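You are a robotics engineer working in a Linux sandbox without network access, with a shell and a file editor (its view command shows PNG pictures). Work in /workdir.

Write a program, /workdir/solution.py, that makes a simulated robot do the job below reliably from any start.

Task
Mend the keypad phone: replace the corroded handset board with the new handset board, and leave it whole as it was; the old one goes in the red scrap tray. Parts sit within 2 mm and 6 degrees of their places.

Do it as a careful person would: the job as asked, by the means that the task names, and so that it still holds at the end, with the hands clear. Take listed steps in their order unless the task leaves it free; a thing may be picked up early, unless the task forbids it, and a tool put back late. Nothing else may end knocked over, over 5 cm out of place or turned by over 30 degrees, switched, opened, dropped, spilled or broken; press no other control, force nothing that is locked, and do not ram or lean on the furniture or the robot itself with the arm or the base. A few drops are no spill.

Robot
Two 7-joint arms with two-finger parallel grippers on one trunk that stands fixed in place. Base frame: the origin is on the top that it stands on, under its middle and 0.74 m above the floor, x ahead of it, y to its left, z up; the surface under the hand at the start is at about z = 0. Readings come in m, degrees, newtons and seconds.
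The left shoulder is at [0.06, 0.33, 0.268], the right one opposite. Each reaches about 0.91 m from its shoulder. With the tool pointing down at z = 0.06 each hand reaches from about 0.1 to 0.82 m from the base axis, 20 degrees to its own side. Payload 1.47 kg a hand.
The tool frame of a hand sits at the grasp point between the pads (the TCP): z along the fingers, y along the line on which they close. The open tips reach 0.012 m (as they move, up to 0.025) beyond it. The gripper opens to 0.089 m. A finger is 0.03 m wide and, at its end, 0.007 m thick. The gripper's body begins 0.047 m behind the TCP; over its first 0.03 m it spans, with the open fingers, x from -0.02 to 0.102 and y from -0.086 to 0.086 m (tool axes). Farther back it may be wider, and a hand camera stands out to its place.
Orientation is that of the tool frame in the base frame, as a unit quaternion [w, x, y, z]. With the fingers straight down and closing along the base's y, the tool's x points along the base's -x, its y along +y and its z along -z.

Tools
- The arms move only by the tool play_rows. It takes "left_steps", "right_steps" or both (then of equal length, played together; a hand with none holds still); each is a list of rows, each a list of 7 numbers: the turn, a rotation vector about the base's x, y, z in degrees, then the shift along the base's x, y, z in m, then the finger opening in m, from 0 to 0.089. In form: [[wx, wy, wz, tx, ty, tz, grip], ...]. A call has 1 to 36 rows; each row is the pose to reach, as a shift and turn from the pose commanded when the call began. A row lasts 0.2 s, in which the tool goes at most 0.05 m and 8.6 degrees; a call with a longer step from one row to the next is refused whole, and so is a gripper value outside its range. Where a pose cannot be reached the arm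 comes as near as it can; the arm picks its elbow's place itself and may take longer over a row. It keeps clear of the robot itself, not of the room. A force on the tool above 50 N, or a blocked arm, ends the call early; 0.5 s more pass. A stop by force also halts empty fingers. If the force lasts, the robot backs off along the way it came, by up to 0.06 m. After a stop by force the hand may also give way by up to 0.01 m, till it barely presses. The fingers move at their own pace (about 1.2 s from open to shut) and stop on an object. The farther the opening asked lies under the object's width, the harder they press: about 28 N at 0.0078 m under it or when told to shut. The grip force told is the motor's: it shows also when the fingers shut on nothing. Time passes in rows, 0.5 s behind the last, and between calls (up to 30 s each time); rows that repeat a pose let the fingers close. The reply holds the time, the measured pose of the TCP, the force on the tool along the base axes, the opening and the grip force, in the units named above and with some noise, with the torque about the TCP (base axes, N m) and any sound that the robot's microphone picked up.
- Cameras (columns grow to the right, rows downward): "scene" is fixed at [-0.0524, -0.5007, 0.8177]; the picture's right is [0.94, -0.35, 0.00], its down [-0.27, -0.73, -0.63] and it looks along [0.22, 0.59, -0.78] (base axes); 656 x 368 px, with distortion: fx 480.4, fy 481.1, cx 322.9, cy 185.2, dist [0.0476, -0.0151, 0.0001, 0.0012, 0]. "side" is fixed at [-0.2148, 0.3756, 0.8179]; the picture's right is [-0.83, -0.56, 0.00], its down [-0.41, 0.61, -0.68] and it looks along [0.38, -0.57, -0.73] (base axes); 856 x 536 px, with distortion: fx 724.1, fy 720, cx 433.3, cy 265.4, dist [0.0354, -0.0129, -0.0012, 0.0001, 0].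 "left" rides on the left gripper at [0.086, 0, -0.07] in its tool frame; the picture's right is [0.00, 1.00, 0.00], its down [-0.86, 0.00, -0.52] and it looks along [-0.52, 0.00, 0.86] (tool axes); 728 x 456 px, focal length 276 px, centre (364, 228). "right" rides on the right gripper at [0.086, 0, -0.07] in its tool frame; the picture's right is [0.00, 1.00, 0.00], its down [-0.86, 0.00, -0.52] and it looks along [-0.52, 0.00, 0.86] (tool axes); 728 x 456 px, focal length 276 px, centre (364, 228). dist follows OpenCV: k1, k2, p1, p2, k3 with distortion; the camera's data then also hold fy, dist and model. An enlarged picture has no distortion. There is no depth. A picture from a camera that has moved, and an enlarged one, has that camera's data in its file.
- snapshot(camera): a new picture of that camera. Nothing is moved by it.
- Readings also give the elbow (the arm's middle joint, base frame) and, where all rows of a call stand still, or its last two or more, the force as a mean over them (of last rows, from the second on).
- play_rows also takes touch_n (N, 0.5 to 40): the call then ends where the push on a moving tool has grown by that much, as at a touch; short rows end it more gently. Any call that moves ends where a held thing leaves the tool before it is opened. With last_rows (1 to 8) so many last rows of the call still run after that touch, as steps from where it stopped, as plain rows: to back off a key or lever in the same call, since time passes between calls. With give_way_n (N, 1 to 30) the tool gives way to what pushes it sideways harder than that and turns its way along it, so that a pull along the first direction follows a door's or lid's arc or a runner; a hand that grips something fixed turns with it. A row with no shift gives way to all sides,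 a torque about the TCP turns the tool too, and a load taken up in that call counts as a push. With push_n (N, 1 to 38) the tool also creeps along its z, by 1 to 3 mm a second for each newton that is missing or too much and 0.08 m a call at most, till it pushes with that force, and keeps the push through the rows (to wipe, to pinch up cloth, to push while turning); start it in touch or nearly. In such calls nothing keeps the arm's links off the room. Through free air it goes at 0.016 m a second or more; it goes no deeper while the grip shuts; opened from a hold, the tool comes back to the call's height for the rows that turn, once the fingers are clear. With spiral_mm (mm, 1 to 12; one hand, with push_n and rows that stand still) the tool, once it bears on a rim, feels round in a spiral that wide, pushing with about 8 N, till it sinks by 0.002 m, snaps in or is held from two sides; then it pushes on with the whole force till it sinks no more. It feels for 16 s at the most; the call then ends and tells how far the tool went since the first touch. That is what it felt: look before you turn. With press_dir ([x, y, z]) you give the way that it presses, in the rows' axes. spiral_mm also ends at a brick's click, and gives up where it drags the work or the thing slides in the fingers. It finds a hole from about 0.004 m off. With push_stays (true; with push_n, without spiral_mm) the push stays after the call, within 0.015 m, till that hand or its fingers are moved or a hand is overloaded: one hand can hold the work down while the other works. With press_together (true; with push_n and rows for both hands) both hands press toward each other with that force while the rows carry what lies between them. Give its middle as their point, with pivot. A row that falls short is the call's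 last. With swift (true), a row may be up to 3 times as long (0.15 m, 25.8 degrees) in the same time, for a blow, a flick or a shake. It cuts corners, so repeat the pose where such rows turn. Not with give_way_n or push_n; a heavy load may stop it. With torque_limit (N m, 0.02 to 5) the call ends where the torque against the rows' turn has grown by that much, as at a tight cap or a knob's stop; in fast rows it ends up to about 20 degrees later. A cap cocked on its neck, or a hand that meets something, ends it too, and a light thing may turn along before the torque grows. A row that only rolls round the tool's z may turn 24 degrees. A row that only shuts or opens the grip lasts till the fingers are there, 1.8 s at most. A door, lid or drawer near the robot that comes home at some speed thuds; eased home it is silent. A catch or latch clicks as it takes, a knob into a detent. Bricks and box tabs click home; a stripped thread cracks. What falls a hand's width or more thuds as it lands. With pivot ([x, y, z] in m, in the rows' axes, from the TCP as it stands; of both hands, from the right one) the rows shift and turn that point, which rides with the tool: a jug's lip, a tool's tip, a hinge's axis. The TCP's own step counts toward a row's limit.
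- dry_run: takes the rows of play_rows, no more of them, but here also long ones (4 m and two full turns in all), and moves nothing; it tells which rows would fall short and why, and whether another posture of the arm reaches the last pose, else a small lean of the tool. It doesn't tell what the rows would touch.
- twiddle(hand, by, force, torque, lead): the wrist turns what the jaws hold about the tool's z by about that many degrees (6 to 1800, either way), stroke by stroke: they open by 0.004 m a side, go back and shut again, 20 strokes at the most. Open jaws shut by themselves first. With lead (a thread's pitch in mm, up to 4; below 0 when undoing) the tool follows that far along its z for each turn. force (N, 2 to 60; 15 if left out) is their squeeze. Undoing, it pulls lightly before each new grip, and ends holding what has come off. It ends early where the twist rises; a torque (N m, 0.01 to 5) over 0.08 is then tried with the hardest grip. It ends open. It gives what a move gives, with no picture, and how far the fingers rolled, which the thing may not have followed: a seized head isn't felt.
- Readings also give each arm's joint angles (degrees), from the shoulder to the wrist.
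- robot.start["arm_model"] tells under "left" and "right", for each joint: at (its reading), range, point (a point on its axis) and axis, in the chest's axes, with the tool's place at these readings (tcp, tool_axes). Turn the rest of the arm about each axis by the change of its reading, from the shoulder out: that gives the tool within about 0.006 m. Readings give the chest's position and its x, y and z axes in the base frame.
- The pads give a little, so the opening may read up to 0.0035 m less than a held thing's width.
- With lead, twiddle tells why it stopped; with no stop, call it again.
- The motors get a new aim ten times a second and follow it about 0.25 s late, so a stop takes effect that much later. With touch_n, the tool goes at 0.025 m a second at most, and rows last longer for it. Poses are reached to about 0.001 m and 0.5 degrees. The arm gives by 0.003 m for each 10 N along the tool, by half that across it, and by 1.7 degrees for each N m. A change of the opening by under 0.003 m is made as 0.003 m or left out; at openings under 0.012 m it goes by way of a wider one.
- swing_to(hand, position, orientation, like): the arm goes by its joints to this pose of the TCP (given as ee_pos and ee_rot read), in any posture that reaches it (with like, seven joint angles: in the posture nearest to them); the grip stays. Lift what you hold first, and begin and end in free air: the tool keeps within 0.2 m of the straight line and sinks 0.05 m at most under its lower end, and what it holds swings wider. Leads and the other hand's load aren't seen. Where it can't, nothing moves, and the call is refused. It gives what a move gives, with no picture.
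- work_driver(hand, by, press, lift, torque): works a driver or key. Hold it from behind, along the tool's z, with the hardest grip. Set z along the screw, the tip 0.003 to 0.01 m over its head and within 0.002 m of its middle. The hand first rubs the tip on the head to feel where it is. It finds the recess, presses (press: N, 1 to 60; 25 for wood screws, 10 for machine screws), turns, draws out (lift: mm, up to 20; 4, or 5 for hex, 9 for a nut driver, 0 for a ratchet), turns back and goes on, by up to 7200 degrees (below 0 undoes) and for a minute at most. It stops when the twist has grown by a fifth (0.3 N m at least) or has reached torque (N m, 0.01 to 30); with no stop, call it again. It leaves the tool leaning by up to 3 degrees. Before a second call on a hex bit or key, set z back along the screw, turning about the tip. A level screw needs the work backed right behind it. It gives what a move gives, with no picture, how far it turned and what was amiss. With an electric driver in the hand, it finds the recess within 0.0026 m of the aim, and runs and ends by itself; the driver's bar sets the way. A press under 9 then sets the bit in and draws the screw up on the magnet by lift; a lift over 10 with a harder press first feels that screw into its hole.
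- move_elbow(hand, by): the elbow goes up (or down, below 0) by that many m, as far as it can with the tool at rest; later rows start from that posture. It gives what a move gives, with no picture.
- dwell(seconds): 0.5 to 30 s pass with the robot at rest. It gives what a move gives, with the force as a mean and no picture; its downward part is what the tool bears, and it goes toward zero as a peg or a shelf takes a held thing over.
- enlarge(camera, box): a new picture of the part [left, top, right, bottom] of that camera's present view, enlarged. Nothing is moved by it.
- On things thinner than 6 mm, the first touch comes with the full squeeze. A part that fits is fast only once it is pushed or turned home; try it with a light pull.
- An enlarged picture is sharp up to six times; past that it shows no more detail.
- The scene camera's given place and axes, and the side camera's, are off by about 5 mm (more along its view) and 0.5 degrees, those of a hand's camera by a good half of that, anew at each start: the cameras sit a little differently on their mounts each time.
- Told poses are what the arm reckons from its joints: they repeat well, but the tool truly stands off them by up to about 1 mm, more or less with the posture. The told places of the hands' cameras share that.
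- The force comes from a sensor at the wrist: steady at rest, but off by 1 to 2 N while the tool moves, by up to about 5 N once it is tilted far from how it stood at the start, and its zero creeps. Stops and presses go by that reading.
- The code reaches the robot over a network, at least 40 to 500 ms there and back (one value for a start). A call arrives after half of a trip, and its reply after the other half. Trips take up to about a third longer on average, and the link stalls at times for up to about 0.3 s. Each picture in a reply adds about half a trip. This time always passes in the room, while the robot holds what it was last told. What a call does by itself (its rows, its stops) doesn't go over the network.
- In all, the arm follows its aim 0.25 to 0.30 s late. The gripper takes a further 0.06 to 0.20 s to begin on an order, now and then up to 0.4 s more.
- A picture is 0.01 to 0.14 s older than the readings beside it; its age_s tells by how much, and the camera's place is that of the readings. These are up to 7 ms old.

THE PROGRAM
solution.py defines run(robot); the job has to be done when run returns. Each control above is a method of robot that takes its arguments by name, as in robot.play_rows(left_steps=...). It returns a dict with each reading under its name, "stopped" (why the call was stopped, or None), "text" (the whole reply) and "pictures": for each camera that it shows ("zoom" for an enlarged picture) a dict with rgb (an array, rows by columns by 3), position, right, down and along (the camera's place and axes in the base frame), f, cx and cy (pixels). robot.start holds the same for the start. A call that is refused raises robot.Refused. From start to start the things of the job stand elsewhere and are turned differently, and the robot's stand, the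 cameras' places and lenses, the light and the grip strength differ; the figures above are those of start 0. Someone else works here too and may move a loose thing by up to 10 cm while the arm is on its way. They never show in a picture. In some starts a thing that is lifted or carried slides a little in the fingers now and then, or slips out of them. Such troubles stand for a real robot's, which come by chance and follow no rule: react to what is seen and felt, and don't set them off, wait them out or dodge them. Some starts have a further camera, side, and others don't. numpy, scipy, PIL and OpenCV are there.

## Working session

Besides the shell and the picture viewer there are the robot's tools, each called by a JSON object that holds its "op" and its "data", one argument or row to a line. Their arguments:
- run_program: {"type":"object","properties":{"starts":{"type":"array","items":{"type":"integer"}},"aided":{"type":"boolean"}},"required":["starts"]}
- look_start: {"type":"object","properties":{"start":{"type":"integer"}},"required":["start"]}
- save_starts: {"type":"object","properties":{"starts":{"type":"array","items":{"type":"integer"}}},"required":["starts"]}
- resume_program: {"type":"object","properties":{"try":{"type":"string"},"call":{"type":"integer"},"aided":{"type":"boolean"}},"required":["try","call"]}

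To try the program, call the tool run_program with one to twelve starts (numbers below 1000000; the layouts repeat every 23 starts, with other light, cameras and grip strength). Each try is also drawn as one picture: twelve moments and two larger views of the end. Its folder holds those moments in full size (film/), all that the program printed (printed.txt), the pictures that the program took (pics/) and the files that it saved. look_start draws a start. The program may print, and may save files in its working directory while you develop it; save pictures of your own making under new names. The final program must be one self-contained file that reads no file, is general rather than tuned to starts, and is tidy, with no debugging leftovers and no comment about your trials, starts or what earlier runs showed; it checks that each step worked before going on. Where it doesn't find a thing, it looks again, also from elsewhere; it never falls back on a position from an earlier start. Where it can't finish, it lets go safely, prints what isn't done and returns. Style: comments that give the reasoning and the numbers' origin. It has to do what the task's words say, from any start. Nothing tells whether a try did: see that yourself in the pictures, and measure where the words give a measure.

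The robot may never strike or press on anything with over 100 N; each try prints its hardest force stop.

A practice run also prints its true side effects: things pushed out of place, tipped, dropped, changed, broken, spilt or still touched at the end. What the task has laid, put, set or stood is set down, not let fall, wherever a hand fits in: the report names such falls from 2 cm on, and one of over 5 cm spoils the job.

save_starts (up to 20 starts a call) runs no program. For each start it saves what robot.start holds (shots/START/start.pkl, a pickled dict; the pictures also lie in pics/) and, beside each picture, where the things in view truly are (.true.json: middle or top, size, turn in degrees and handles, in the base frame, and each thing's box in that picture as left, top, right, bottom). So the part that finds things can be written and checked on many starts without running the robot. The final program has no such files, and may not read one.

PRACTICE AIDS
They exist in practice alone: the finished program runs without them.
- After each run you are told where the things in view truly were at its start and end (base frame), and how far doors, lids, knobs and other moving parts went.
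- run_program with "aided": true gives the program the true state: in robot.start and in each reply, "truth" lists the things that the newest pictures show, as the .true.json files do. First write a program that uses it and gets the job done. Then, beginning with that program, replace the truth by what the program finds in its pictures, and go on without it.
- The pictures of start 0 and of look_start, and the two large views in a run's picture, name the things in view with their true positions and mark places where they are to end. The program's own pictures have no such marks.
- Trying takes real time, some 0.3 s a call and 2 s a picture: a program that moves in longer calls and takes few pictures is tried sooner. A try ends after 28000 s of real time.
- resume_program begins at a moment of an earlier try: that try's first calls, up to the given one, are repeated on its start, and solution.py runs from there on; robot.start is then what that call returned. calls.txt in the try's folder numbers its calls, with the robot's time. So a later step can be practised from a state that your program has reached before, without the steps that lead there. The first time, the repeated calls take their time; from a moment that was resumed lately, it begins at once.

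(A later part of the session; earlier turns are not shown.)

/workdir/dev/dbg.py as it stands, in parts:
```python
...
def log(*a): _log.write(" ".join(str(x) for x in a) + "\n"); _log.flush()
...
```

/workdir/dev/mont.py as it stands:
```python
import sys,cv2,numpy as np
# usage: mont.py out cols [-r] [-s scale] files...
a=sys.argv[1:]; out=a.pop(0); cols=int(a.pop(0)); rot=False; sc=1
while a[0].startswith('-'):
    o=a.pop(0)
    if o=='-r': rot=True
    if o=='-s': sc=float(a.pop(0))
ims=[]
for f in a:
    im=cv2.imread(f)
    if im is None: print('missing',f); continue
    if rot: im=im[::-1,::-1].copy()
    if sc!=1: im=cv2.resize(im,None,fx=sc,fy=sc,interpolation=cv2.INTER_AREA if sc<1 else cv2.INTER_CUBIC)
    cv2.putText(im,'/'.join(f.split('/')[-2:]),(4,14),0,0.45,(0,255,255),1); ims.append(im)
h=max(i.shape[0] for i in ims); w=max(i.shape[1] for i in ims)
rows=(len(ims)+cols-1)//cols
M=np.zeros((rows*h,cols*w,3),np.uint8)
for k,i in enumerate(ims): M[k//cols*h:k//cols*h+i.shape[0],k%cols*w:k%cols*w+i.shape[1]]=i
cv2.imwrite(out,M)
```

{"op": "run_program", "data": {
  "starts": [5,6,7,8,9,10,11,12]
}}

```text
start 5: the program ran to its end; ended at 440 s after 285 calls; force stops 0; side effects: none; picture: runs/020_start5/film.png
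truly, at the start (base frame, m): new handset board middle [0.066, -0.115, 0.015], turned -103.0 degrees; keypad middle [0.163, 0.0, 0.031], turned -90.0 degrees; small display middle [0.211, 0.0, 0.029], turned -90.0 degrees; front cover middle [0.19, 0.0, 0.029], turned -90.0 degrees; scrap top [0.216, -0.211, 0.006], turned -102.0 degrees; leaflet middle [0.478, 0.097, 0.133], turned -88.0 degrees; washer middle [0.247, -0.447, 0.015], turned -90.0 degrees; leaflet middle [0.469, -0.74, 0.133], turned -90.0 degrees; clamp jaw middle [0.18, -0.451, 0.015], turned -90.0 degrees; grey clamp rest middle [0.185, -0.515, 0.008], turned -90.0 degrees; red scrap tray middle [0.216, -0.211, 0.015], turned -102.0 degrees; cleaned circuit board middle [0.185, -0.545, 0.015], turned -90.0 degrees
truly, at the end (base frame, m): new handset board middle [0.19, 0.0, 0.027], turned -90.0 degrees; keypad middle [0.161, 0.181, 0.01], turned -90.0 degrees; small display middle [0.248, 0.182, 0.009], turned -90.0 degrees; receiver capsule middle [0.239, 0.0, 0.029], turned -90.0 degrees; front cover middle [0.216, 0.239, 0.01], turned -90.0 degrees; corroded handset board middle [0.216, -0.212, 0.007], turned 168.0 degrees; scrap top [0.216, -0.211, 0.006], turned -102.0 degrees; washer middle [0.247, -0.492, 0.015], turned -90.0 degrees; thumb nut middle [0.247, -0.56, 0.014], turned -90.0 degrees; washer middle [0.247, -0.447, 0.015], turned -90.0 degrees; cleaned circuit board middle [0.185, -0.545, 0.015], turned -90.0 degrees; brown return box right front ear middle [0.271, 0.631, 0.002], turned to -0.0 degrees (shut 90.0, open 0.0); leaflet middle [0.469, -0.74, 0.133], turned -90.0 degrees; clamp jaw middle [0.18, -0.451, 0.015], turned -90.0 degrees; grey clamp rest middle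 [0.185, -0.515, 0.008], turned -90.0 degrees; mended orange phone middle [0.15, 0.465, 0.008], turned -90.0 degrees
truly, parts that move: brown return box right front ear turns from 90 (shut) to 0 (open) degrees: -0 at the start, -0 to -0 on the way, -0 at the end; brown return box inner wall turns from 90 (shut) to 0 (open) degrees: -0 at the start, -0 to -0 on the way, -0 at the end; brown return box wall top turns from 90 (shut) to 0 (open) degrees: -0 at the start, -0 to -0 on the way, -0 at the end; brown return box front wall turns from 90 (shut) to 0 (open) degrees: -0 at the start, -0 to -0 on the way, -0 at the end; brown return box right side turns from 90 (shut) to 0 (open) degrees: 0 at the start, 0 to 0 on the way, 0 at the end
Trying again: the jaws shut to 6.4 mm, not on the receiver capsule.
Trying again: the jaws shut to 6.4 mm, not on the receiver capsule.
Trying again: the jaws shut to 6.4 mm, not on the receiver capsule.
Trying again: the jaws shut to 6.4 mm, not on the receiver capsule.
Stopped: several tries did not do it. Not done: put back the receiver capsule; put back the display; put back the keypad; click the front cover on.

start 6: the program ran to its end; ended at 776 s after 528 calls; force stops 0; side effects: none; picture: runs/020_start6/film.png
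truly, at the start (base frame, m): new handset board middle [0.099, -0.148, 0.015], turned -85.0 degrees; keypad middle [0.163, 0.0, 0.031], turned -90.0 degrees; small display middle [0.211, 0.0, 0.029], turned -90.0 degrees; front cover middle [0.19, 0.0, 0.029], turned -90.0 degrees; scrap top [0.3, -0.17, 0.006], turned -111.0 degrees; leaflet middle [0.496, -0.033, 0.133], turned -91.0 degrees; red scrap tray middle [0.3, -0.17, 0.015], turned -111.0 degrees; cream cover rest middle [0.185, 0.185, 0.008], turned -90.0 degrees; washer middle [0.247, -0.447, 0.015], turned -90.0 degrees; washer middle [0.247, -0.492, 0.015], turned -90.0 degrees; clamp jaw middle [0.18, -0.451, 0.015], turned -90.0 degrees; purple board rest middle [0.102, -0.186, 0.008], turned -85.0 degrees; clamp jaw middle [0.12, -0.451, 0.015], turned -90.0 degrees
truly, at the end (base frame, m): new handset board middle [0.19, 0.0, 0.027], turned -90.0 degrees; keypad middle [0.162, 0.18, 0.01], turned -90.0 degrees; small display middle [0.211, 0.003, 0.03], turned -91.0 degrees; receiver capsule middle [0.239, 0.002, 0.03], turned -90.0 degrees; front cover middle [0.217, 0.239, 0.01], turned -90.0 degrees; corroded handset board middle [0.3, -0.17, 0.007], turned 158.0 degrees; scrap top [0.3, -0.17, 0.006], turned -111.0 degrees; washer middle [0.247, -0.492, 0.015], turned -90.0 degrees; thumb nut middle [0.247, -0.56, 0.014], turned -90.0 degrees; washer middle [0.247, -0.447, 0.015], turned -90.0 degrees; cleaned circuit board middle [0.185, -0.545, 0.015], turned -90.0 degrees; leaflet middle [0.469, -0.74, 0.133], turned -90.0 degrees; brown return box right front ear middle [0.271, 0.631, 0.002], turned to -0.0 degrees (shut 90.0, open 0.0); clamp jaw middle [0.18, -0.451, 0.015],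 turned -90.0 degrees; grey clamp rest middle [0.185, -0.515, 0.008], turned -90.0 degrees; mended orange phone middle [0.15, 0.465, 0.008], turned -90.0 degrees
truly, parts that move: brown return box right front ear turns from 90 (shut) to 0 (open) degrees: -0 at the start, -0 to -0 on the way, -0 at the end; brown return box inner wall turns from 90 (shut) to 0 (open) degrees: -0 at the start, -0 to -0 on the way, -0 at the end; brown return box wall top turns from 90 (shut) to 0 (open) degrees: -0 at the start, -0 to -0 on the way, -0 at the end; brown return box front wall turns from 90 (shut) to 0 (open) degrees: -0 at the start, -0 to -0 on the way, -0 at the end; brown return box right side turns from 90 (shut) to 0 (open) degrees: 0 at the start, 0 to 0 on the way, 0 at the end; brown return box left front ear turns from 90 (shut) to 0 (open) degrees: -0 at the start, -0 to -0 on the way, -0 at the end
Trying again: the display does not go into its seat.
Trying again: the display does not go into its seat.
Trying again: the display does not go into its seat.
Trying again: the display does not go into its seat.
Trying again: the display does not go into its seat.
Trying again: the display does not go into its seat.
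Trying again: the display does not go into its seat.
Trying again: the display does not go into its seat.
Stopped: several tries did not do it. Not done: put back the display; put back the keypad; click the front cover on.

start 7: the program ran to its end; ended at 407 s after 273 calls; force stops 0; side effects: none; picture: runs/020_start7/film.png
truly, at the start (base frame, m): new handset board middle [0.092, -0.113, 0.015], turned -100.0 degrees; keypad middle [0.163, 0.0, 0.031], turned -90.0 degrees; small display middle [0.211, 0.0, 0.029], turned -90.0 degrees; front cover middle [0.19, 0.0, 0.029], turned -90.0 degrees; scrap top [0.256, -0.219, 0.006], turned -93.0 degrees; leaflet middle [0.484, 0.052, 0.133], turned -96.0 degrees; red scrap tray middle [0.256, -0.219, 0.015], turned -93.0 degrees; washer middle [0.247, -0.447, 0.015], turned -90.0 degrees; washer middle [0.247, -0.492, 0.015], turned -90.0 degrees; cream cover rest middle [0.185, 0.185, 0.008], turned -90.0 degrees; clamp jaw middle [0.18, -0.451, 0.015], turned -90.0 degrees; thumb nut middle [0.247, -0.56, 0.014], turned -90.0 degrees
truly, at the end (base frame, m): new handset board middle [0.19, 0.0, 0.027], turned -90.0 degrees; keypad middle [0.159, 0.181, 0.01], turned -89.0 degrees; small display middle [0.25, 0.182, 0.009], turned -90.0 degrees; receiver capsule middle [0.202, 0.191, 0.014], turned 109.0 degrees; front cover middle [0.217, 0.24, 0.01], turned -90.0 degrees; corroded handset board middle [0.256, -0.22, 0.007], turned 177.0 degrees; scrap top [0.256, -0.219, 0.006], turned -93.0 degrees; washer middle [0.247, -0.492, 0.015], turned -90.0 degrees; thumb nut middle [0.247, -0.56, 0.014], turned -90.0 degrees; washer middle [0.247, -0.447, 0.015], turned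 -90.0 degrees; cleaned circuit board middle [0.185, -0.545, 0.015], turned -90.0 degrees; leaflet middle [0.469, -0.74, 0.133], turned -90.0 degrees; brown return box right front ear middle [0.271, 0.631, 0.002], turned to -0.0 degrees (shut 90.0, open 0.0); clamp jaw middle [0.18, -0.451, 0.015], turned -90.0 degrees; grey clamp rest middle [0.185, -0.515, 0.008], turned -90.0 degrees; mended orange phone middle [0.15, 0.465, 0.008], turned -90.0 degrees
truly, parts that move: brown return box right front ear turns from 90 (shut) to 0 (open) degrees: -0 at the start, -0 to -0 on the way, -0 at the end; brown return box inner wall turns from 90 (shut) to 0 (open) degrees: -0 at the start, -0 to -0 on the way, -0 at the end; brown return box front wall turns from 90 (shut) to 0 (open) degrees: -0 at the start, -0 to -0 on the way, -0 at the end; brown return box right side turns from 90 (shut) to 0 (open) degrees: 0 at the start, 0 to 0 on the way, 0 at the end; brown return box wall top turns from 90 (shut) to 0 (open) degrees: -0 at the start, -0 to -0 on the way, -0 at the end; brown return box left front ear turns from 90 (shut) to 0 (open) degrees: -0 at the start, -0 to -0 on the way, -0 at the end
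Trying again: the new board does not go into its seat.
Trying again: the fingers stop 5.0 mm short of the receiver capsule.
Trying again: the fingers stop 5.2 mm short of the receiver capsule.
Stopped: the receiver capsule is nowhere to be seen. Not done: put back the receiver capsule; put back the display; put back the keypad; click the front cover on.

start 8: the program ran to its end; ended at 335 s after 226 calls; force stops 0; side effects: none; picture: runs/020_start8/film.png
truly, at the start (base frame, m): new handset board middle [0.086, -0.101, 0.015], turned -89.0 degrees; keypad middle [0.163, 0.0, 0.031], turned -90.0 degrees; small display middle [0.211, 0.0, 0.029], turned -90.0 degrees; front cover middle [0.19, 0.0, 0.029], turned -90.0 degrees; scrap top [0.245, -0.216, 0.006], turned -83.0 degrees; leaflet middle [0.501, -0.09, 0.133], turned -91.0 degrees; red scrap tray middle [0.245, -0.216, 0.015], turned -83.0 degrees; washer middle [0.247, -0.447, 0.015], turned -90.0 degrees; washer middle [0.247, -0.492, 0.015], turned -90.0 degrees; clamp jaw middle [0.18, -0.451, 0.015], turned -90.0 degrees
truly, at the end (base frame, m): new handset board middle [0.086, -0.101, 0.015], turned -89.0 degrees; keypad middle [0.162, 0.18, 0.01], turned -90.0 degrees; small display middle [0.249, 0.182, 0.009], turned -90.0 degrees; front cover middle [0.217, 0.238, 0.01], turned -90.0 degrees; corroded handset board middle [0.241, 0.178, 0.015], turned -180.0 degrees; scrap top [0.245, -0.216, 0.006], turned -83.0 degrees; washer middle [0.247, -0.492, 0.015], turned -90.0 degrees; thumb nut middle [0.247, -0.56, 0.014], turned -90.0 degrees; washer middle [0.247, -0.447, 0.015], turned -90.0 degrees; cleaned circuit board middle [0.185, -0.545,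 0.015], turned -90.0 degrees; brown return box right front ear middle [0.271, 0.631, 0.002], turned to -0.0 degrees (shut 90.0, open 0.0); leaflet middle [0.469, -0.74, 0.133], turned -90.0 degrees; clamp jaw middle [0.18, -0.451, 0.015], turned -90.0 degrees; grey clamp rest middle [0.185, -0.515, 0.008], turned -90.0 degrees; mended orange phone middle [0.15, 0.465, 0.008], turned -90.0 degrees; brown return box inner wall middle [0.15, 0.577, 0.002], turned to -0.0 degrees (shut 90.0, open 0.0)
truly, parts that move: brown return box right front ear turns from 90 (shut) to 0 (open) degrees: -0 at the start, -0 to -0 on the way, -0 at the end; brown return box inner wall turns from 90 (shut) to 0 (open) degrees: -0 at the start, -0 to -0 on the way, -0 at the end; brown return box front wall turns from 90 (shut) to 0 (open) degrees: -0 at the start, -0 to -0 on the way, -0 at the end; brown return box right side turns from 90 (shut) to 0 (open) degrees: 0 at the start, 0 to 0 on the way, 0 at the end; brown return box left front ear turns from 90 (shut) to 0 (open) degrees: -0 at the start, -0 to -0 on the way, -0 at the end; brown return box wall top turns from 90 (shut) to 0 (open) degrees: -0 at the start, -0 to -0 on the way, -0 at the end
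Trying again: the corroded board does not show in the fingers.
Stopped: the corroded board is nowhere to be seen. Not done: scrap the corroded board; fit the new board; put back the receiver capsule; put back the display; put back the keypad; click the front cover on.

start 9: the program ran to its end; ended at 416 s after 232 calls; force stops 0; side effects: none; picture: runs/020_start9/film.png
truly, at the start (base frame, m): new handset board middle [0.074, -0.14, 0.015], turned -101.0 degrees; keypad middle [0.163, 0.0, 0.031], turned -90.0 degrees; small display middle [0.211, 0.0, 0.029], turned -90.0 degrees; front cover middle [0.19, 0.0, 0.029], turned -90.0 degrees; scrap top [0.243, -0.193, 0.006], turned -89.0 degrees; leaflet middle [0.502, 0.047, 0.133], turned -96.0 degrees; washer middle [0.247, -0.447, 0.015], turned -90.0 degrees; red scrap tray middle [0.243, -0.193, 0.015], turned -89.0 degrees; washer middle [0.247, -0.492, 0.015], turned -90.0 degrees; clamp jaw middle [0.18, -0.451, 0.015], turned -90.0 degrees; cream cover rest middle [0.185, 0.185, 0.008], turned -90.0 degrees; thumb nut middle [0.247, -0.56, 0.014], turned -90.0 degrees; grey clamp rest middle [0.185, -0.515, 0.008], turned -90.0 degrees; clamp jaw middle [0.12, -0.451, 0.015], turned -90.0 degrees; cleaned circuit board middle [0.185, -0.545, 0.015], turned -90.0 degrees
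truly, at the end (base frame, m): new handset board middle [0.19, 0.0, 0.027], turned -90.0 degrees; keypad middle [0.161, 0.18, 0.01], turned -90.0 degrees; small display middle [0.249, 0.182, 0.009], turned -90.0 degrees; receiver capsule middle [0.205, 0.185, 0.009], turned -90.0 degrees; front cover middle [0.217, 0.239, 0.01], turned -90.0 degrees; scrap top [0.243, -0.194, 0.006], turned -89.0 degrees; washer middle [0.247, -0.492, 0.015], turned -90.0 degrees; thumb nut middle [0.247, -0.56, 0.014], turned -90.0 degrees; washer middle [0.247, -0.447, 0.015], turned -90.0 degrees; cleaned circuit board middle [0.185, -0.545, 0.015], turned -90.0 degrees; leaflet middle [0.469, -0.74, 0.133], turned -90.0 degrees; clamp jaw middle [0.18, -0.451, 0.015], turned -90.0 degrees; grey clamp rest middle [0.185, -0.515, 0.008], turned -90.0 degrees; mended orange phone middle [0.15, 0.465, 0.008], turned -90.0 degrees; brown return box inner wall middle [0.15, 0.577, 0.002], turned to -0.0 degrees (shut 90.0, open 0.0); copper heat sink middle [0.12, -0.555, 0.012], turned -90.0 degrees
truly, parts that move: brown return box inner wall turns from 90 (shut) to 0 (open) degrees: -0 at the start, -0 to -0 on the way, -0 at the end; brown return box wall top turns from 90 (shut) to 0 (open) degrees: -0 at the start, -0 to -0 on the way, -0 at the end; brown return box front wall turns from 90 (shut) to 0 (open) degrees: -0 at the start, -0 to -0 on the way, -0 at the end; brown return box left front ear turns from 90 (shut) to 0 (open) degrees: -0 at the start, -0 to -0 on the way, -0 at the end
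Trying again: the fingers stop 2.2 mm short of the receiver capsule.
Trying again: the fingers stop 2.1 mm short of the receiver capsule.
Trying again: the fingers stop 2.0 mm short of the receiver capsule.
Trying again: the fingers stop 1.9 mm short of the receiver capsule.
Trying again: the fingers stop 2.4 mm short of the receiver capsule.
Trying again: the fingers stop 2.0 mm short of the receiver capsule.
Trying again: the fingers stop 2.0 mm short of the receiver capsule.
Trying again: the fingers stop 2.0 mm short of the receiver capsule.
Stopped: several tries did not do it. Not done: put back the receiver capsule; put back the display; put back the keypad; click the front cover on.

start 10: the program ran to its end; ended at 515 s after 255 calls; force stops 0; side effects: none; picture: runs/020_start10/film.png
truly, at the start (base frame, m): new handset board middle [0.052, -0.146, 0.015], turned -92.0 degrees; keypad middle [0.163, 0.0, 0.031], turned -90.0 degrees; small display middle [0.211, 0.0, 0.029], turned -90.0 degrees; front cover middle [0.19, 0.0, 0.029], turned -90.0 degrees; scrap top [0.268, -0.143, 0.006], turned -102.0 degrees; leaflet middle [0.459, -0.096, 0.133], turned -95.0 degrees; red scrap tray middle [0.268, -0.143, 0.015], turned -102.0 degrees; cream cover rest middle [0.185, 0.185, 0.008], turned -90.0 degrees; washer middle [0.247, -0.447, 0.015], turned -90.0 degrees; clamp jaw middle [0.18, -0.451, 0.015], turned -90.0 degrees
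truly, at the end (base frame, m): new handset board middle [0.19, 0.0, 0.027], turned -90.0 degrees; keypad middle [0.161, 0.18, 0.01], turned -90.0 degrees; small display middle [0.248, 0.183, 0.009], turned -90.0 degrees; receiver capsule middle [0.204, 0.186, 0.009], turned -89.0 degrees; front cover middle [0.216, 0.238, 0.01], turned -90.0 degrees; corroded handset board middle [0.268, -0.145, 0.007], turned 168.0 degrees; scrap top [0.268, -0.144, 0.006], turned -102.0 degrees; washer middle [0.247, -0.492, 0.015], turned -90.0 degrees; thumb nut middle [0.247, -0.56, 0.014], turned -90.0 degrees; washer middle [0.247, -0.447, 0.015], turned -90.0 degrees; cleaned circuit board middle [0.185, -0.545, 0.015], turned -90.0 degrees; leaflet middle [0.469, -0.74, 0.133], turned -90.0 degrees; brown return box right front ear middle [0.271, 0.631, 0.002], turned to -0.0 degrees (shut 90.0, open 0.0); clamp jaw middle [0.18, -0.451, 0.015], turned -90.0 degrees; grey clamp rest middle [0.185, -0.515, 0.008], turned -90.0 degrees; mended orange phone middle [0.15, 0.465, 0.008], turned -90.0 degrees
truly, parts that move: brown return box right front ear turns from 90 (shut) to 0 (open) degrees: -0 at the start, -0 to -0 on the way, -0 at the end; brown return box inner wall turns from 90 (shut) to 0 (open) degrees: -0 at the start, -0 to -0 on the way, -0 at the end; brown return box wall top turns from 90 (shut) to 0 (open) degrees: -0 at the start, -0 to -0 on the way, -0 at the end; brown return box front wall turns from 90 (shut) to 0 (open) degrees: -0 at the start, -0 to -0 on the way, -0 at the end; brown return box right side turns from 90 (shut) to 0 (open) degrees: 0 at the start, 0 to 0 on the way, 0 at the end
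Trying again: the new board does not go into its seat.
Trying again: the fingers stop 3.3 mm short of the receiver capsule.
Trying again: the fingers stop 3.1 mm short of the receiver capsule.
Trying again: the fingers stop 3.1 mm short of the receiver capsule.
Trying again: the fingers stop 3.3 mm short of the receiver capsule.
Trying again: the fingers stop 3.7 mm short of the receiver capsule.
Trying again: the fingers stop 3.6 mm short of the receiver capsule.
Trying again: the fingers stop 3.1 mm short of the receiver capsule.
Trying again: the fingers stop 3.5 mm short of the receiver capsule.
Stopped: several tries did not do it. Not done: put back the receiver capsule; put back the display; put back the keypad; click the front cover on.

start 11: the program ran to its end; ended at 657 s after 426 calls; force stops 0; side effects: none; picture: runs/020_start11/film.png
truly, at the start (base frame, m): new handset board middle [0.079, -0.15, 0.015], turned -94.0 degrees; keypad middle [0.163, 0.0, 0.031], turned -90.0 degrees; small display middle [0.211, 0.0, 0.029], turned -90.0 degrees; front cover middle [0.19, 0.0, 0.029], turned -90.0 degrees; scrap top [0.248, -0.181, 0.006], turned -88.0 degrees; leaflet middle [0.474, 0.015, 0.133], turned -83.0 degrees; red scrap tray middle [0.248, -0.181, 0.015], turned -88.0 degrees; clamp jaw middle [0.18, -0.451, 0.015], turned -90.0 degrees; thumb nut middle [0.247, -0.56, 0.014], turned -90.0 degrees; cream cover rest middle [0.185, 0.185, 0.008], turned -90.0 degrees; grey clamp rest middle [0.185, -0.515, 0.008], turned -90.0 degrees; leaflet middle [0.469, -0.74, 0.133], turned -90.0 degrees
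truly, at the end (base frame, m): new handset board middle [0.19, 0.0, 0.027], turned -90.0 degrees; keypad middle [0.163, 0.0, 0.031], turned -90.0 degrees; small display middle [0.211, 0.002, 0.03], turned -90.0 degrees; front cover middle [0.19, 0.0, 0.031], turned -90.0 degrees; corroded handset board middle [0.248, -0.182, 0.007], turned -178.0 degrees; scrap top [0.248, -0.181, 0.006], turned -88.0 degrees; washer middle [0.247, -0.492, 0.015], turned -90.0 degrees; thumb nut middle [0.247, -0.56, 0.014], turned -90.0 degrees; washer middle [0.247, -0.447, 0.015], turned -90.0 degrees; cleaned circuit board middle [0.185, -0.545, 0.015], turned -90.0 degrees; leaflet middle [0.469, -0.74, 0.133], turned -90.0 degrees; clamp jaw middle [0.18, -0.451, 0.015], turned -90.0 degrees; grey clamp rest middle [0.185, -0.515, 0.008], turned -90.0 degrees; mended orange phone middle [0.15, 0.465, 0.008], turned -90.0 degrees; copper heat sink middle [0.12, -0.555, 0.012], turned -90.0 degrees; clamp jaw middle [0.12, -0.451, 0.015], turned -90.0 degrees
Trying again: the new board does not show in the fingers.
Trying again: the fingers stop 2.5 mm short of the receiver capsule.
Trying again: the fingers stop 2.2 mm short of the receiver capsule.
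Trying again: the fingers stop 2.5 mm short of the receiver capsule.
Trying again: the fingers stop 2.3 mm short of the receiver capsule.
Stopped: several tries did not do it. Not done: click the front cover on.

start 12: the program ran to its end; ended at 378 s after 227 calls; force stops 0; side effects: none; picture: runs/020_start12/film.png
truly, at the start (base frame, m): new handset board middle [0.092, -0.117, 0.015], turned -102.0 degrees; keypad middle [0.163, 0.0, 0.031], turned -90.0 degrees; small display middle [0.211, 0.0, 0.029], turned -90.0 degrees; front cover middle [0.19, 0.0, 0.029], turned -90.0 degrees; scrap top [0.245, -0.2, 0.006], turned -79.0 degrees; leaflet middle [0.463, -0.102, 0.133], turned -85.0 degrees; red scrap tray middle [0.245, -0.2, 0.015], turned -79.0 degrees; washer middle [0.247, -0.447, 0.015], turned -90.0 degrees; washer middle [0.247, -0.492, 0.015], turned -90.0 degrees; cream cover rest middle [0.185, 0.185, 0.008], turned -90.0 degrees; clamp jaw middle [0.18, -0.451, 0.015], turned -90.0 degrees; thumb nut middle [0.247, -0.56, 0.014], turned -90.0 degrees; grey clamp rest middle [0.185, -0.515, 0.008], turned -90.0 degrees; clamp jaw middle [0.12, -0.451, 0.015], turned -90.0 degrees; cleaned circuit board middle [0.185, -0.545, 0.015], turned -90.0 degrees; purple board rest middle [0.084, -0.155, 0.008], turned -102.0 degrees
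truly, at the end (base frame, m): new handset board middle [0.093, -0.117, 0.015], turned -102.0 degrees; keypad middle [0.162, 0.18, 0.01], turned -90.0 degrees; small display middle [0.248, 0.181, 0.009], turned -90.0 degrees; front cover middle [0.217, 0.239, 0.01], turned -90.0 degrees; corroded handset board middle [0.246, -0.201, 0.007], turned -169.0 degrees; scrap top [0.245, -0.2, 0.006], turned -79.0 degrees; washer middle [0.247, -0.492, 0.015], turned -90.0 degrees; thumb nut middle [0.247, -0.56, 0.014], turned -90.0 degrees; washer middle [0.247, -0.447, 0.015], turned -90.0 degrees; cleaned circuit board middle [0.185, -0.545, 0.015], turned -90.0 degrees; leaflet middle [0.469, -0.74, 0.133], turned -90.0 degrees; clamp jaw middle [0.18, -0.451, 0.015], turned -90.0 degrees; grey clamp rest middle [0.185, -0.515, 0.008], turned -90.0 degrees; copper heat sink middle [0.12, -0.555, 0.012], turned -90.0 degrees; clamp jaw middle [0.12, -0.451, 0.015], turned -90.0 degrees; leaflet middle [0.469, 0.8, 0.133], turned -90.0 degrees
Trying again: the receiver capsule slipped out of the fingers.
Trying again: the new board does not show in the fingers.
Trying again: the new board is no longer where it was seen.
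Trying again: the new board is no longer where it was seen.
Trying again: the new board is no longer where it was seen.
Trying again: the new board is no longer where it was seen.
Trying again: the new board is no longer where it was seen.
Trying again: the new board is no longer where it was seen.
Trying again: the new board is no longer where it was seen.
Stopped: several tries did not do it. Not done: fit the new board; put back the receiver capsule; put back the display; put back the keypad; click the front cover on.
```

```bash
cd /workdir; cat > dev/lg.sh <<'E'
#!/bin/bash
# lg.sh run pattern before after : compact log round the first match
f=/workdir/runs/$1/log.txt; n=$(grep -n -m1 -E "$2" $f | cut -d: -f1); a=$((n-${3:-10})); [ $a -lt 1 ] && a=1
sed -n "${a},$((n+${4:-20}))p" $f | grep -v "> settle" | sed -e 's/^ *//' -e 's/stopped in row \([0-9]*\) ([a-z ]*): the force on the tool changed.*/TOUCH\1/' -e 's/receiver //' | cut -c1-${W:-170}
E
chmod +x dev/lg.sh; for s in 5 7 9 10 11; do echo "=== $s"; grep -E "look.*capsule|PRINT" runs/020_start$s/log.txt | sed 's/receiver //;s/^ *//' | cut -c1-140 | head -13; done
```

```text
=== 5
look v072 capsule (239.73 -0.03 27.66|0.12 -0.30 0.18) q [1.0, 1.0, 0.84, 0.86]
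look v075 capsule (239.76 -0.03 27.79|0.13 -0.18 0.04) q [1.0, 1.0, 0.84, 0.84]
look v079 capsule (239.77 0.31 39.52|0.13 -0.16 0.16) q [0.95, 0.95, 0.86, 0.79]
look v081 capsule (206.18 186.27 38.98|0.24 -0.09 -0.07) q [0.95, 0.95, 0.86, 0.8]
look v087 capsule (205.34 185.71 7.81|0.32 -0.36 0.10) q [1.0, 1.0, 0.82, 0.84]
look v169 capsule (205.52 187.95 8.94|0.56 -0.47 0.26) q [0.82, 1.0, 0.84, 0.68]
look v176 capsule (205.45 187.49 8.90|0.55 -0.24 0.26) q [1.0, 1.0, 0.86, 0.84]
look v180 capsule (205.53 189.73 39.45|1.17 -0.14 0.83) q [0.86, 0.95, 0.86, 0.82]
look v182 capsule (240.38 -0.42 40.55|0.13 -0.22 0.39) q [0.96, 0.96, 0.86, 0.82]
look v185 capsule (239.73 -0.38 34.03|0.03 -0.47 0.15) q [0.96, 0.96, 0.86, 0.82]
look v190 capsule (239.54 -0.78 29.44|-0.81 -0.49 -4.83) q [1.0, 1.0, 0.84, 0.86]
look v196 capsule (239.69 -0.79 29.33|-0.28 -0.30 -5.73) q [1.0, 1.0, 0.88, 0.84]
PRINT Trying again: the jaws shut to 6.4 mm, not on the capsule.
=== 7
look v080 capsule (239.71 0.28 26.95|-0.21 -0.03 0.21) q [1.0, 1.0, 0.84, 0.86]
look v083 capsule (239.75 0.37 27.28|-0.17 0.07 0.11) q [0.98, 0.98, 0.88, 0.55]
look v087 capsule (239.86 0.55 38.38|-0.18 0.12 0.12) q [0.91, 0.91, 0.77, 0.8]
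look v089 capsule (206.73 186.38 39.12|-0.20 0.06 0.09) q [0.91, 0.91, 0.8, 0.77]
look v095 capsule (207.29 186.05 6.93|-0.19 0.19 0.13) q [0.98, 0.98, 0.8, 0.62]
PRINT Trying again: the new board does not go into its seat.
look v198 capsule (205.66 189.14 1.37|-0.03 0.06 0.01) q [0.18, 1.0, 0.82, 0.64]
look v200 capsule (205.39 189.03 1.42|-0.05 0.08 0.23) q [1.0, 1.0, 0.82, 0.84]
PRINT Trying again: the fingers stop 5.0 mm short of the capsule.
look v208 capsule (204.24 192.88 1.32|1.09 0.01 0.17) q [0.11, 1.0, 0.86, 0.84]
PRINT Trying again: the fingers stop 5.2 mm short of the capsule.
look v219 capsule None q [0.05, 0.09, 0.05, 0.09]
look v223 capsule None q [0.12, 0.23, 0.23, 0.21]
=== 9
look v083 capsule (239.62 -0.31 27.09|-0.01 -0.90 0.00) q [1.0, 1.0, 0.84, 0.88]
look v088 capsule (239.33 -0.28 27.23|0.02 -0.36 -0.14) q [1.0, 1.0, 0.88, 0.86]
look v092 capsule (239.63 -0.30 39.63|-0.15 -0.40 -0.15) q [0.96, 0.96, 0.79, 0.86]
look v094 capsule (205.72 186.06 39.71|-0.11 -0.49 -0.23) q [0.96, 0.96, 0.82, 0.86]
look v100 capsule (205.20 184.81 6.93|0.54 -0.66 -0.16) q [1.0, 1.0, 0.84, 0.84]
look v171 capsule (204.35 183.49 3.90|0.35 -0.66 -0.21) q [0.84, 1.0, 0.82, 0.84]
PRINT Trying again: the fingers stop 2.2 mm short of the capsule.
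look v179 capsule (204.36 183.62 4.21|0.36 -0.68 -0.23) q [1.0, 1.0, 0.84, 0.82]
PRINT Trying again: the fingers stop 2.1 mm short of the capsule.
look v186 capsule (204.08 183.83 4.17|0.37 -1.07 -0.29) q [1.0, 1.0, 0.82, 0.84]
PRINT Trying again: the fingers stop 2.0 mm short of the capsule.
look v193 capsule (204.00 183.72 4.15|0.40 -0.86 -0.28) q [1.0, 1.0, 0.82, 0.84]
PRINT Trying again: the fingers stop 1.9 mm short of the capsule.
=== 10
look v077 capsule (239.05 0.40 27.66|0.14 0.16 0.03) q [1.0, 1.0, 0.8, 0.71]
look v082 capsule (238.94 0.26 27.20|0.11 0.33 0.05) q [1.0, 1.0, 0.89, 0.59]
look v086 capsule (239.08 0.57 40.18|0.12 0.80 -0.02) q [0.91, 0.91, 0.77, 0.77]
look v088 capsule (204.35 185.78 39.04|0.03 -0.61 0.21) q [0.93, 0.93, 0.79, 0.8]
look v094 capsule (204.21 186.56 7.09|0.63 0.05 -0.11) q [0.96, 0.96, 0.79, 0.8]
PRINT Trying again: the new board does not go into its seat.
look v194 capsule (203.19 186.13 3.20|0.55 0.55 -0.06) q [0.2, 0.95, 0.79, 0.77]
PRINT Trying again: the fingers stop 3.3 mm short of the capsule.
look v200 capsule (203.49 186.02 3.35|0.55 0.52 -0.03) q [0.96, 0.96, 0.79, 0.77]
PRINT Trying again: the fingers stop 3.1 mm short of the capsule.
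look v207 capsule (203.27 186.11 3.25|0.57 0.65 -0.13) q [0.95, 0.95, 0.79, 0.77]
PRINT Trying again: the fingers stop 3.1 mm short of the capsule.
look v215 capsule (203.31 186.33 3.07|0.42 0.25 0.07) q [0.95, 0.95, 0.79, 0.77]
=== 11
look v076 capsule (238.90 0.06 27.06|0.06 0.03 0.08) q [1.0, 1.0, 0.86, 0.84]
look v082 capsule (239.04 -0.26 26.68|0.13 -0.36 -0.00) q [1.0, 1.0, 0.84, 0.88]
look v086 capsule (239.17 0.04 39.61|0.08 -0.06 0.45) q [0.95, 0.95, 0.84, 0.77]
look v088 capsule (206.51 186.36 39.38|0.08 -0.04 0.27) q [0.96, 0.96, 0.86, 0.86]
look v094 capsule (205.97 185.40 6.64|0.08 -0.08 0.08) q [1.0, 1.0, 0.84, 0.82]
PRINT Trying again: the new board does not show in the fingers.
look v158 capsule (207.26 184.43 5.87|0.07 -0.41 -0.01) q [0.16, 1.0, 0.84, 0.84]
look v161 capsule (207.15 184.18 5.52|0.10 -0.23 -0.03) q [1.0, 1.0, 0.82, 0.82]
look v165 capsule (207.11 182.50 40.11|-0.03 -0.61 -0.15) q [0.82, 0.93, 0.82, 0.84]
look v167 capsule (239.03 1.01 39.14|0.03 -0.17 0.04) q [0.96, 0.96, 0.86, 0.7]
look v171 capsule (239.33 0.72 33.39|0.05 -0.02 0.23) q [0.96, 0.96, 0.86, 0.82]
look v175 capsule (239.33 -0.01 33.21|-0.03 -0.07 0.31) q [0.96, 0.96, 0.86, 0.82]
look v180 capsule (239.84 0.46 26.35|1.94 -0.48 4.84) q [0.59, 1.0, 0.82, 0.84]
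```

```bash
cd /workdir; grep "cal v" runs/020_start7/log.txt; echo == 8; dev/lg.sh 020_start8 "PRINT" 32 30; echo == 12;  dev/lg.sh 020_start12 "PRINT" 14 26
```

```text
    cal v008 (3.12 1.47 -4.71|0.11 -0.00 0.03) (85.60 -0.80 -70.20|90.06 0.15 -31.21) [1.0, 1.0, 1.0]
    cal v101 (-2.30 -0.72 -2.10|-0.12 0.06 0.03) (86.44 0.76 -69.72|90.08 0.04 -31.18) [0.96, 0.96, 0.96]
    cal v196 (-0.11 0.06 0.88|0.02 0.03 0.04) (85.70 -0.62 -70.50|90.08 0.09 -31.21) [1.0, 1.0, 1.0]
== 8
#93 t165 l (239.20 -1.30 190.40|0.11 -0.11 -0.34) F [-0.1, -0.4, -0.3] w49.9 0.1 
#94 t166 l (239.30 -1.30 190.40|0.11 -0.11 -0.34) F [0.2, -0.5, 0.0] w49.9 0.0 
cal v095 (-1.06 -1.87 1.90|0.09 0.11 0.03) (85.84 -0.31 -69.63|90.10 -0.15 -31.14) [1.0, 1.0, 1.0]
> find red scrap tray 
#96 t168 l (240.70 -0.80 190.50|0.11 -0.11 -0.34) F [0.0, -0.3, 0.0] w49.9 0.1 
#98 t170 l (239.10 -0.10 190.20|-0.34 0.12 0.34) F [0.1, -0.3, -0.2] w49.9 0.2 
look v099 red scrap tray None q [0.42, 0.42]
#100 t172 l (239.70 0.90 189.90|0.11 0.34 0.00) F [0.1, -0.3, 0.0] w49.9 0.0 
look v101 red scrap tray None q [0.45, 0.45]
#102 t173 l (240.20 0.40 189.80|0.00 -0.11 -0.34) F [0.1, -0.2, 0.0] w49.9 0.1 
look v103 red scrap tray (242.44 180.03 1.15|-89.85 -0.61 -0.01) q [0.75, 0.5]
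> find corroded board 
#104 t176 l (191.20 0.50 65.80|0.02 12.06 0.23) F [-0.8, -0.2, -0.4] w44.7 0.0 
look v105 corroded board (189.73 -0.18 25.77|0.17 -0.29 0.05) q [0.83, 0.83, 0.58, 0.17]
misfit 249.14 24.91
> pick corroded board 
#106 t177 l (190.20 -0.20 56.90|0.02 12.06 0.23) F [-0.5, -0.4, -0.7] w44.7 0.0 
#107 t179 l (191.10 -0.20 57.10|0.14 12.06 0.25) F [-0.5, -0.4, -0.5] w44.7 0.0 
> lower 8.20 
#108 t182 l (191.00 0.00 49.10|0.14 12.06 0.25) F [-0.6, -0.8, -0.6] w44.7 0.1 
#109 t183 l (191.00 -0.10 49.10|0.14 12.06 0.25) F [-0.8, -0.7, -0.4] w44.7 0.1 
look v110 corroded board (189.53 -0.23 25.94|0.17 -0.27 -0.14) q [0.86, 0.86]
misfit 0.21 0.46
#111 t185 l (191.00 -0.10 49.10|0.14 12.06 0.25) F [-0.6, -0.6, 0.0] w42.1 27.1 
#112 t187 l (191.10 -0.30 55.50|0.14 12.06 0.25) F [-0.8, -0.4, -0.8] w42.1 27.0 
#113 t188 l (190.70 0.00 65.90|0.14 12.06 0.25) F [-0.9, -0.6, -0.5] w42.1 26.6 
look v114 corroded board (189.00 -0.32 42.17|0.13 -0.28 -0.33) q [0.69, 0.69, 0.33, 0.31]
grip (2.06 -0.18 23.49|0.24 12.30 0.47)
> bring_over (242.44 180.03 1.15|-89.85 0.00 0.00) 
#115 t192 l (241.50 177.70 66.00|-89.70 12.51 0.52) F [-0.2, 0.1, 0.0] w42.1 27.6 
look v116 corroded board None q [0.28, 0.31, 0.19, 0.11]
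PRINT Trying again: the corroded board does not show in the fingers.
> let_go 
> lower 46.21 
#117 t200 l (242.30 178.30 45.50|-89.64 12.10 0.28) F [-0.4, 0.1, -0.1] w42.1 27.1 
#118 t204 l (240.60 176.60 37.30|-89.70 12.51 0.52) F [-0.4, 0.1, 0.6] w42.1 27.2 TOUCH15
> release 
#119 t205 l (240.60 176.60 37.30|-89.70 12.51 0.52) F [-0.3, 0.1, 0.1] w44.7 0.1 
#120 t208 l (240.80 177.10 65.70|-89.70 12.51 0.52) F [-0.4, 0.0, -0.1] w44.7 0.0 
> find red scrap tray 
#121 t212 l (280.10 179.60 190.70|-0.23 0.34 -0.00) F [-0.4, -0.4, -0.3] w44.7 0.0 
#123 t214 l (279.60 179.80 189.40|0.34 -0.11 -0.23) F [0.0, -0.3, -0.1] w44.7 0.1 
look v124 red scrap tray None q [0.57, 0.57]
#125 t215 l (280.60 180.50 190.40|-0.23 0.34 -0.00) F [-0.4, -0.2, -0.1] w44.7 0.0 
look v126 red scrap tray None q [0.57, 0.57]
#127 t217 l (279.10 181.20 189.30|-0.23 -0.34 0.23) F [0.1, -0.1, -0.1] w44.7 0.1 
look v128 red scrap tray None q [0.55, 0.55]
#129 t218 l (280.00 179.70 190.50|0.34 0.34 0.00) F [0.0, -0.3, -0.3] w44.7 0.0 
look v130 red scrap tray None q [0.57, 0.57]
#131 t220 l (279.20 70.60 189.80|-0.23 0.00 -0.00) F [-0.1, -0.1, -0.3] w44.7 0.0 
#133 t222 l (279.90 70.00 189.60|-0.11 -0.00 -0.11) F [-0.1, -0.2, -0.2] w44.7 0.1 
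look v134 red scrap tray None q [0.6, 0.6]
#135 t224 l (279.90 70.00 189.60|-0.11 -0.00 -0.11) F [-0.2, -0.3, 0.0] w44.7 0.1 
look v136 red scrap tray None q [0.6, 0.6]
#137 t225 l (279.70 70.40 190.10|0.23 0.11 0.34) F [-0.5, 0.0, -0.1] w44.7 0.1 
look v138 red scrap tray None q [0.4, 0.4]
#139 t227 l (279.90 70.40 189.50|0.23 0.11 0.34) F [0.0, -0.2, -0.3] w44.7 0.1 
look v140 red scrap tray None q [0.4, 0.4]
#141 t230 l (279.60 290.40 189.60|-0.46 -0.00 -0.11) F [0.2, -0.3, -0.4] w44.7 0.0 
#143 t232 l (279.90 290.20 190.80|0.11 0.00 -0.00) F [0.1, -0.3, -0.2] w44.7 0.0 
look v144 red scrap tray None q [0.5, 0.5]
#145 t233 l (280.20 291.00 189.40|0.12 0.34 0.23) F [0.0, -0.2, -0.3] w44.7 0.1 
== 12
misfit 0.23 0.13
#83 t143 r (239.60 1.00 54.20|0.11 -0.11 -0.11) F [0.4, -0.2, 0.5] w14.0 19.9 
#84 t145 r (239.50 0.90 59.70|0.11 -0.11 -0.11) F [0.5, -0.4, 0.5] w14.0 19.9 
#85 t146 r (239.50 0.50 66.60|0.11 -0.11 -0.11) F [0.4, 0.1, 0.2] w14.0 20.1 
look v086 capsule (238.96 0.50 39.78|0.08 0.32 0.13) q [0.91, 0.91, 0.77, 0.8]
grip (0.06 0.11 26.87|0.10 -0.39 -0.24)
> bring_over (205.36 186.29 5.93|0.18 0.00 0.00) 
#87 t150 r (205.40 187.00 65.50|0.11 -0.23 0.11) F [0.3, -0.2, 0.4] w14.0 19.5 
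look v088 capsule (205.32 186.85 38.57|0.18 0.16 0.19) q [0.91, 0.91, 0.77, 0.8]
grip (0.01 0.05 26.88|0.00 -0.50 -0.09)
> touch_down (205.36 186.29 5.93|0.18 0.00 0.00) 
#89 t152 r (205.50 186.40 45.00|0.12 -0.69 -0.34) F [0.3, 0.0, 0.4] w14.0 20.1 
> lower 20 
#90 t154 r (205.30 186.10 41.60|0.12 -0.69 -0.34) F [0.4, -0.1, 0.5] w5.6 0.0 stopped in row 7 (right hand): the held thing left the tool; the commanded pose is now the
PRINT Trying again: the capsule slipped out of the fingers.
> let_go 
> release 
#91 t155 r (205.30 186.10 41.60|0.12 -0.69 -0.34) F [0.4, 0.0, 0.5] w19.6 0.1 
#92 t158 r (205.10 186.10 66.20|0.12 -0.69 -0.34) F [0.4, -0.1, 0.3] w19.6 0.1 
> find capsule 
#93 t159 r (205.80 185.60 65.70|0.11 -0.34 0.11) F [0.4, -0.1, 0.3] w19.6 0.0 
look v094 capsule (205.38 186.29 7.45|-0.34 0.49 -0.05) q [0.16, 0.95, 0.8, 0.77]
#95 t161 r (205.90 186.90 66.20|-0.34 0.34 0.11) F [0.3, -0.1, 0.3] w19.6 0.1 
look v096 capsule (205.35 186.10 7.12|-0.35 0.35 -0.03) q [0.96, 0.96, 0.84, 0.8]
misfit 0.22 1.21
#97 t163 r (205.50 186.60 350.70|-0.34 0.34 0.11) F [0.2, -0.1, 0.3] w19.6 0.0 
> swing (330.00 -520.00 350.00|-90.00 0.00 180.00) 
#98 t165 r (329.10 -521.50 350.20|-90.08 0.49 0.16) F [0.5, -0.6, 0.8] w19.6 0.0 
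J [24.7, -42.2, -40.0, 122.1, -25.1, 92.4, 81.8]
> swing (230.00 0.00 350.00|0.00 0.00 180.00) 
#99 t168 l (231.40 0.60 349.70|0.11 0.23 -0.11) F [0.0, 0.1, -0.2] w88.9 0.0 
J [61.1, -20.6, 1.0, 117.5, 0.6, 83.1, 62.1]
> calibrate 
#100 t171 l (238.70 -0.50 190.40|0.11 -0.34 0.11) F [0.2, 0.1, -0.2] w50.0 0.2 
#101 t172 l (238.70 -0.40 190.30|0.11 -0.34 0.11) F [0.2, 0.3, -0.1] w50.0 0.0 
cal v102 (-1.21 -0.86 5.09|0.00 0.14 0.04) (86.32 0.13 -69.68|89.97 -0.11 -31.18) [0.96, 0.96, 0.96]
> find red scrap tray 
#103 t174 l (240.10 -0.20 190.20|-0.46 -0.00 -0.23) F [0.4, 0.1, -0.1] w50.0 0.2 
#105 t176 l (239.90 -0.30 190.30|0.11 0.34 0.11) F [0.1, 0.4, -0.3] w50.0 0.0 
look v106 red scrap tray (244.24 -201.24 4.77|-78.55 -0.69 0.55) q [1.0, 1.0]
> find corroded board 
```

```bash
cd /workdir; python3 dev/mont.py /tmp/m.png 2 runs/020_start8/v097.jpg runs/020_start8/v099.jpg runs/020_start8/v101.jpg runs/020_start8/v103.jpg; dev/lg.sh 020_start12 "PRINT.*new board" 22 24; dev/lg.sh 020_start11 "PRINT.*new board" 12 14
```

```text
#140 t232 l (239.10 -0.60 189.90|-0.11 0.00 0.23) F [0.0, 0.1, -0.3] w45.1 0.0 
look v141 new board None q [0.45, 0.45]
#142 t235 l (280.60 -110.10 190.60|-0.11 -0.23 0.11) F [0.1, 0.3, -0.2] w45.1 0.1 
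#144 t243 l (279.20 -109.80 190.30|-0.00 0.11 -0.34) F [0.2, 0.1, -0.3] w45.1 0.1 
look v145 new board (92.07 -116.90 14.06|-11.92 0.06 0.08) q [0.97, 0.97]
#146 t246 l (92.40 -117.00 65.00|-11.99 11.79 0.15) F [0.0, 0.0, -0.2] w45.1 0.0 
look v147 new board (92.13 -117.58 14.63|-11.87 0.02 0.07) q [0.89, 0.89, 0.41, 0.46]
misfit 163.76 -11.41
> pick new board 
#148 t248 l (93.80 -117.80 46.10|-11.87 11.79 0.16) F [-0.2, -0.4, -0.1] w45.1 0.0 
#149 t249 l (93.70 -117.70 46.20|-11.56 12.45 -0.11) F [0.1, 0.0, -0.5] w45.1 0.0 
#150 t250 l (93.50 -117.80 46.00|-11.76 11.79 0.17) F [-0.1, -0.1, -0.3] w45.1 0.1 
> lower 8.25 
#151 t254 l (93.20 -117.80 37.70|-11.87 11.79 0.16) F [0.1, 0.0, -0.3] w45.1 0.2 
#152 t255 l (93.00 -117.90 38.90|-11.87 11.79 0.16) F [-0.1, 0.2, -0.3] w45.1 0.0 
look v153 new board (92.30 -117.50 14.51|-11.89 0.03 0.38) q [0.68, 0.68, 0.14]
misfit 0.21 0.04
#154 t257 l (93.00 -117.90 38.80|-11.87 11.79 0.16) F [0.0, 0.0, 0.1] w42.0 23.5 
#155 t259 l (93.10 -117.90 44.40|-11.87 11.79 0.16) F [0.2, 0.1, -0.7] w42.0 23.5 
#156 t260 l (92.90 -117.90 66.50|-11.87 11.79 0.16) F [-0.1, 0.0, -0.3] w42.0 24.3 
look v157 new board None q [0.53, 0.53, 0.28, 0.26]
PRINT Trying again: the new board does not show in the fingers.
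> let_go 
> lower 46.60 
#158 t268 l (93.00 -118.20 45.20|-11.76 11.79 0.17) F [-0.1, 0.0, -0.3] w42.0 24.1 
#159 t271 l (93.80 -117.80 38.70|-11.87 11.79 0.16) F [-0.2, 0.0, 0.4] w42.0 23.7 TOUCH12
> release 
#160 t273 l (93.80 -117.80 38.70|-11.76 11.79 0.17) F [-0.2, 0.3, -0.1] w44.8 0.0 
#161 t275 l (93.20 -117.60 65.60|-11.87 11.79 0.16) F [0.0, 0.2, -0.4] w45.1 0.1 
> find new board 
#162 t277 l (94.20 -117.90 65.90|-11.93 12.09 -0.34) F [-0.2, 0.1, -0.2] w44.8 0.2 
look v163 new board (93.01 -117.78 14.28|-11.85 0.01 0.16) q [0.88, 0.88, 0.48, 0.4]
misfit 163.35 -11.75
> pick new board 
#164 t279 l (94.20 -117.60 45.70|-11.76 12.25 0.12) F [0.0, 0.1, -0.1] w44.8 0.1 
#165 t280 l (93.80 -117.60 46.10|-11.90 11.88 -0.08) F [0.1, 0.3, -0.2] w44.8 0.1 
#166 t282 l (94.10 -118.00 45.60|-11.76 12.25 0.12) F [-0.1, 0.2, -0.2] w44.8 0.1 
> lower 8.19 
#167 t285 l (93.80 -117.70 37.10|-11.87 12.26 0.23) F [0.0, 0.1, -0.4] w44.8 0.0 
#168 t286 l (93.80 -117.80 38.50|-11.76 12.25 0.12) F [0.1, 0.0, -0.2] w44.8 0.1 
look v169 new board None q [0.59, 0.59]
PRINT Trying again: the new board is no longer where it was seen.
> let_go 
> release 
#170 t288 l (93.80 -117.70 38.40|-11.87 12.26 0.23) F [0.1, 0.0, -0.3] w48.6 0.1 
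> lower 8.01 
#138 t243 l (80.30 -150.50 38.70|-3.80 12.29 0.05) F [-0.3, -0.1, -0.1] w45.4 0.0 
look v139 new board (78.56 -150.19 14.60|-3.85 0.09 0.11) q [0.92, 0.92]
misfit 0.03 -0.14
#140 t245 l (80.30 -150.50 38.80|-3.80 12.29 0.05) F [-0.2, -0.2, 0.2] w42.1 19.4 
#141 t247 l (80.30 -150.40 44.10|-3.80 12.29 0.05) F [-0.1, 0.0, -0.7] w42.1 19.2 
#142 t249 l (80.50 -150.40 66.60|-3.80 12.29 0.05) F [-0.1, -0.1, -0.7] w42.1 19.7 
look v143 new board (78.42 -150.35 42.67|-3.89 0.15 -0.47) q [0.88, 0.88, 0.47, 0.43]
grip (1.90 -0.19 23.78|0.19 12.21 0.53)
> bring_over (189.46 -0.25 26.58|-0.06 -0.03 0.02) 
#144 t253 l (191.50 -0.50 65.80|0.04 11.93 0.35) F [-0.3, -0.1, -0.3] w42.1 19.8 
look v145 new board None q [0.31, 0.31, 0.21, 0.23]
PRINT Trying again: the new board does not show in the fingers.
> let_go 
> lower 45.77 
#146 t259 l (191.50 -0.70 51.60|0.04 11.93 0.35) F [0.0, -0.7, -0.4] w42.1 19.6 TOUCH26
> release 
#147 t261 l (191.50 -0.70 51.60|0.04 11.93 0.35) F [-0.2, -0.5, -0.1] w45.4 0.1 
#148 t263 l (191.20 -0.20 66.60|0.04 11.93 0.35) F [0.2, 0.1, -0.5] w45.4 0.0 
> find new board 
#149 t264 l (191.60 -0.90 65.30|-0.08 11.93 0.34) F [-0.1, -0.3, -0.4] w45.4 0.0 
look v150 new board (189.30 -0.48 26.52|-0.17 0.05 -0.04) q [0.93, 0.93, 0.53, 0.47]
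misfit 0.38 0.03
#151 t267 l (190.70 -0.60 350.20|-0.08 11.93 0.34) F [0.1, -0.2, -0.2] w45.4 0.0 
> swing (330.00 520.00 350.00|90.00 0.00 180.00) 
#152 t268 l (329.20 521.40 349.50|89.92 0.49 -0.16) F [-0.2, -0.1, -0.4] w45.4 0.0 
J [24.5, -42.0, -39.9, 122.2, -25.0, 92.2, 81.4]
```

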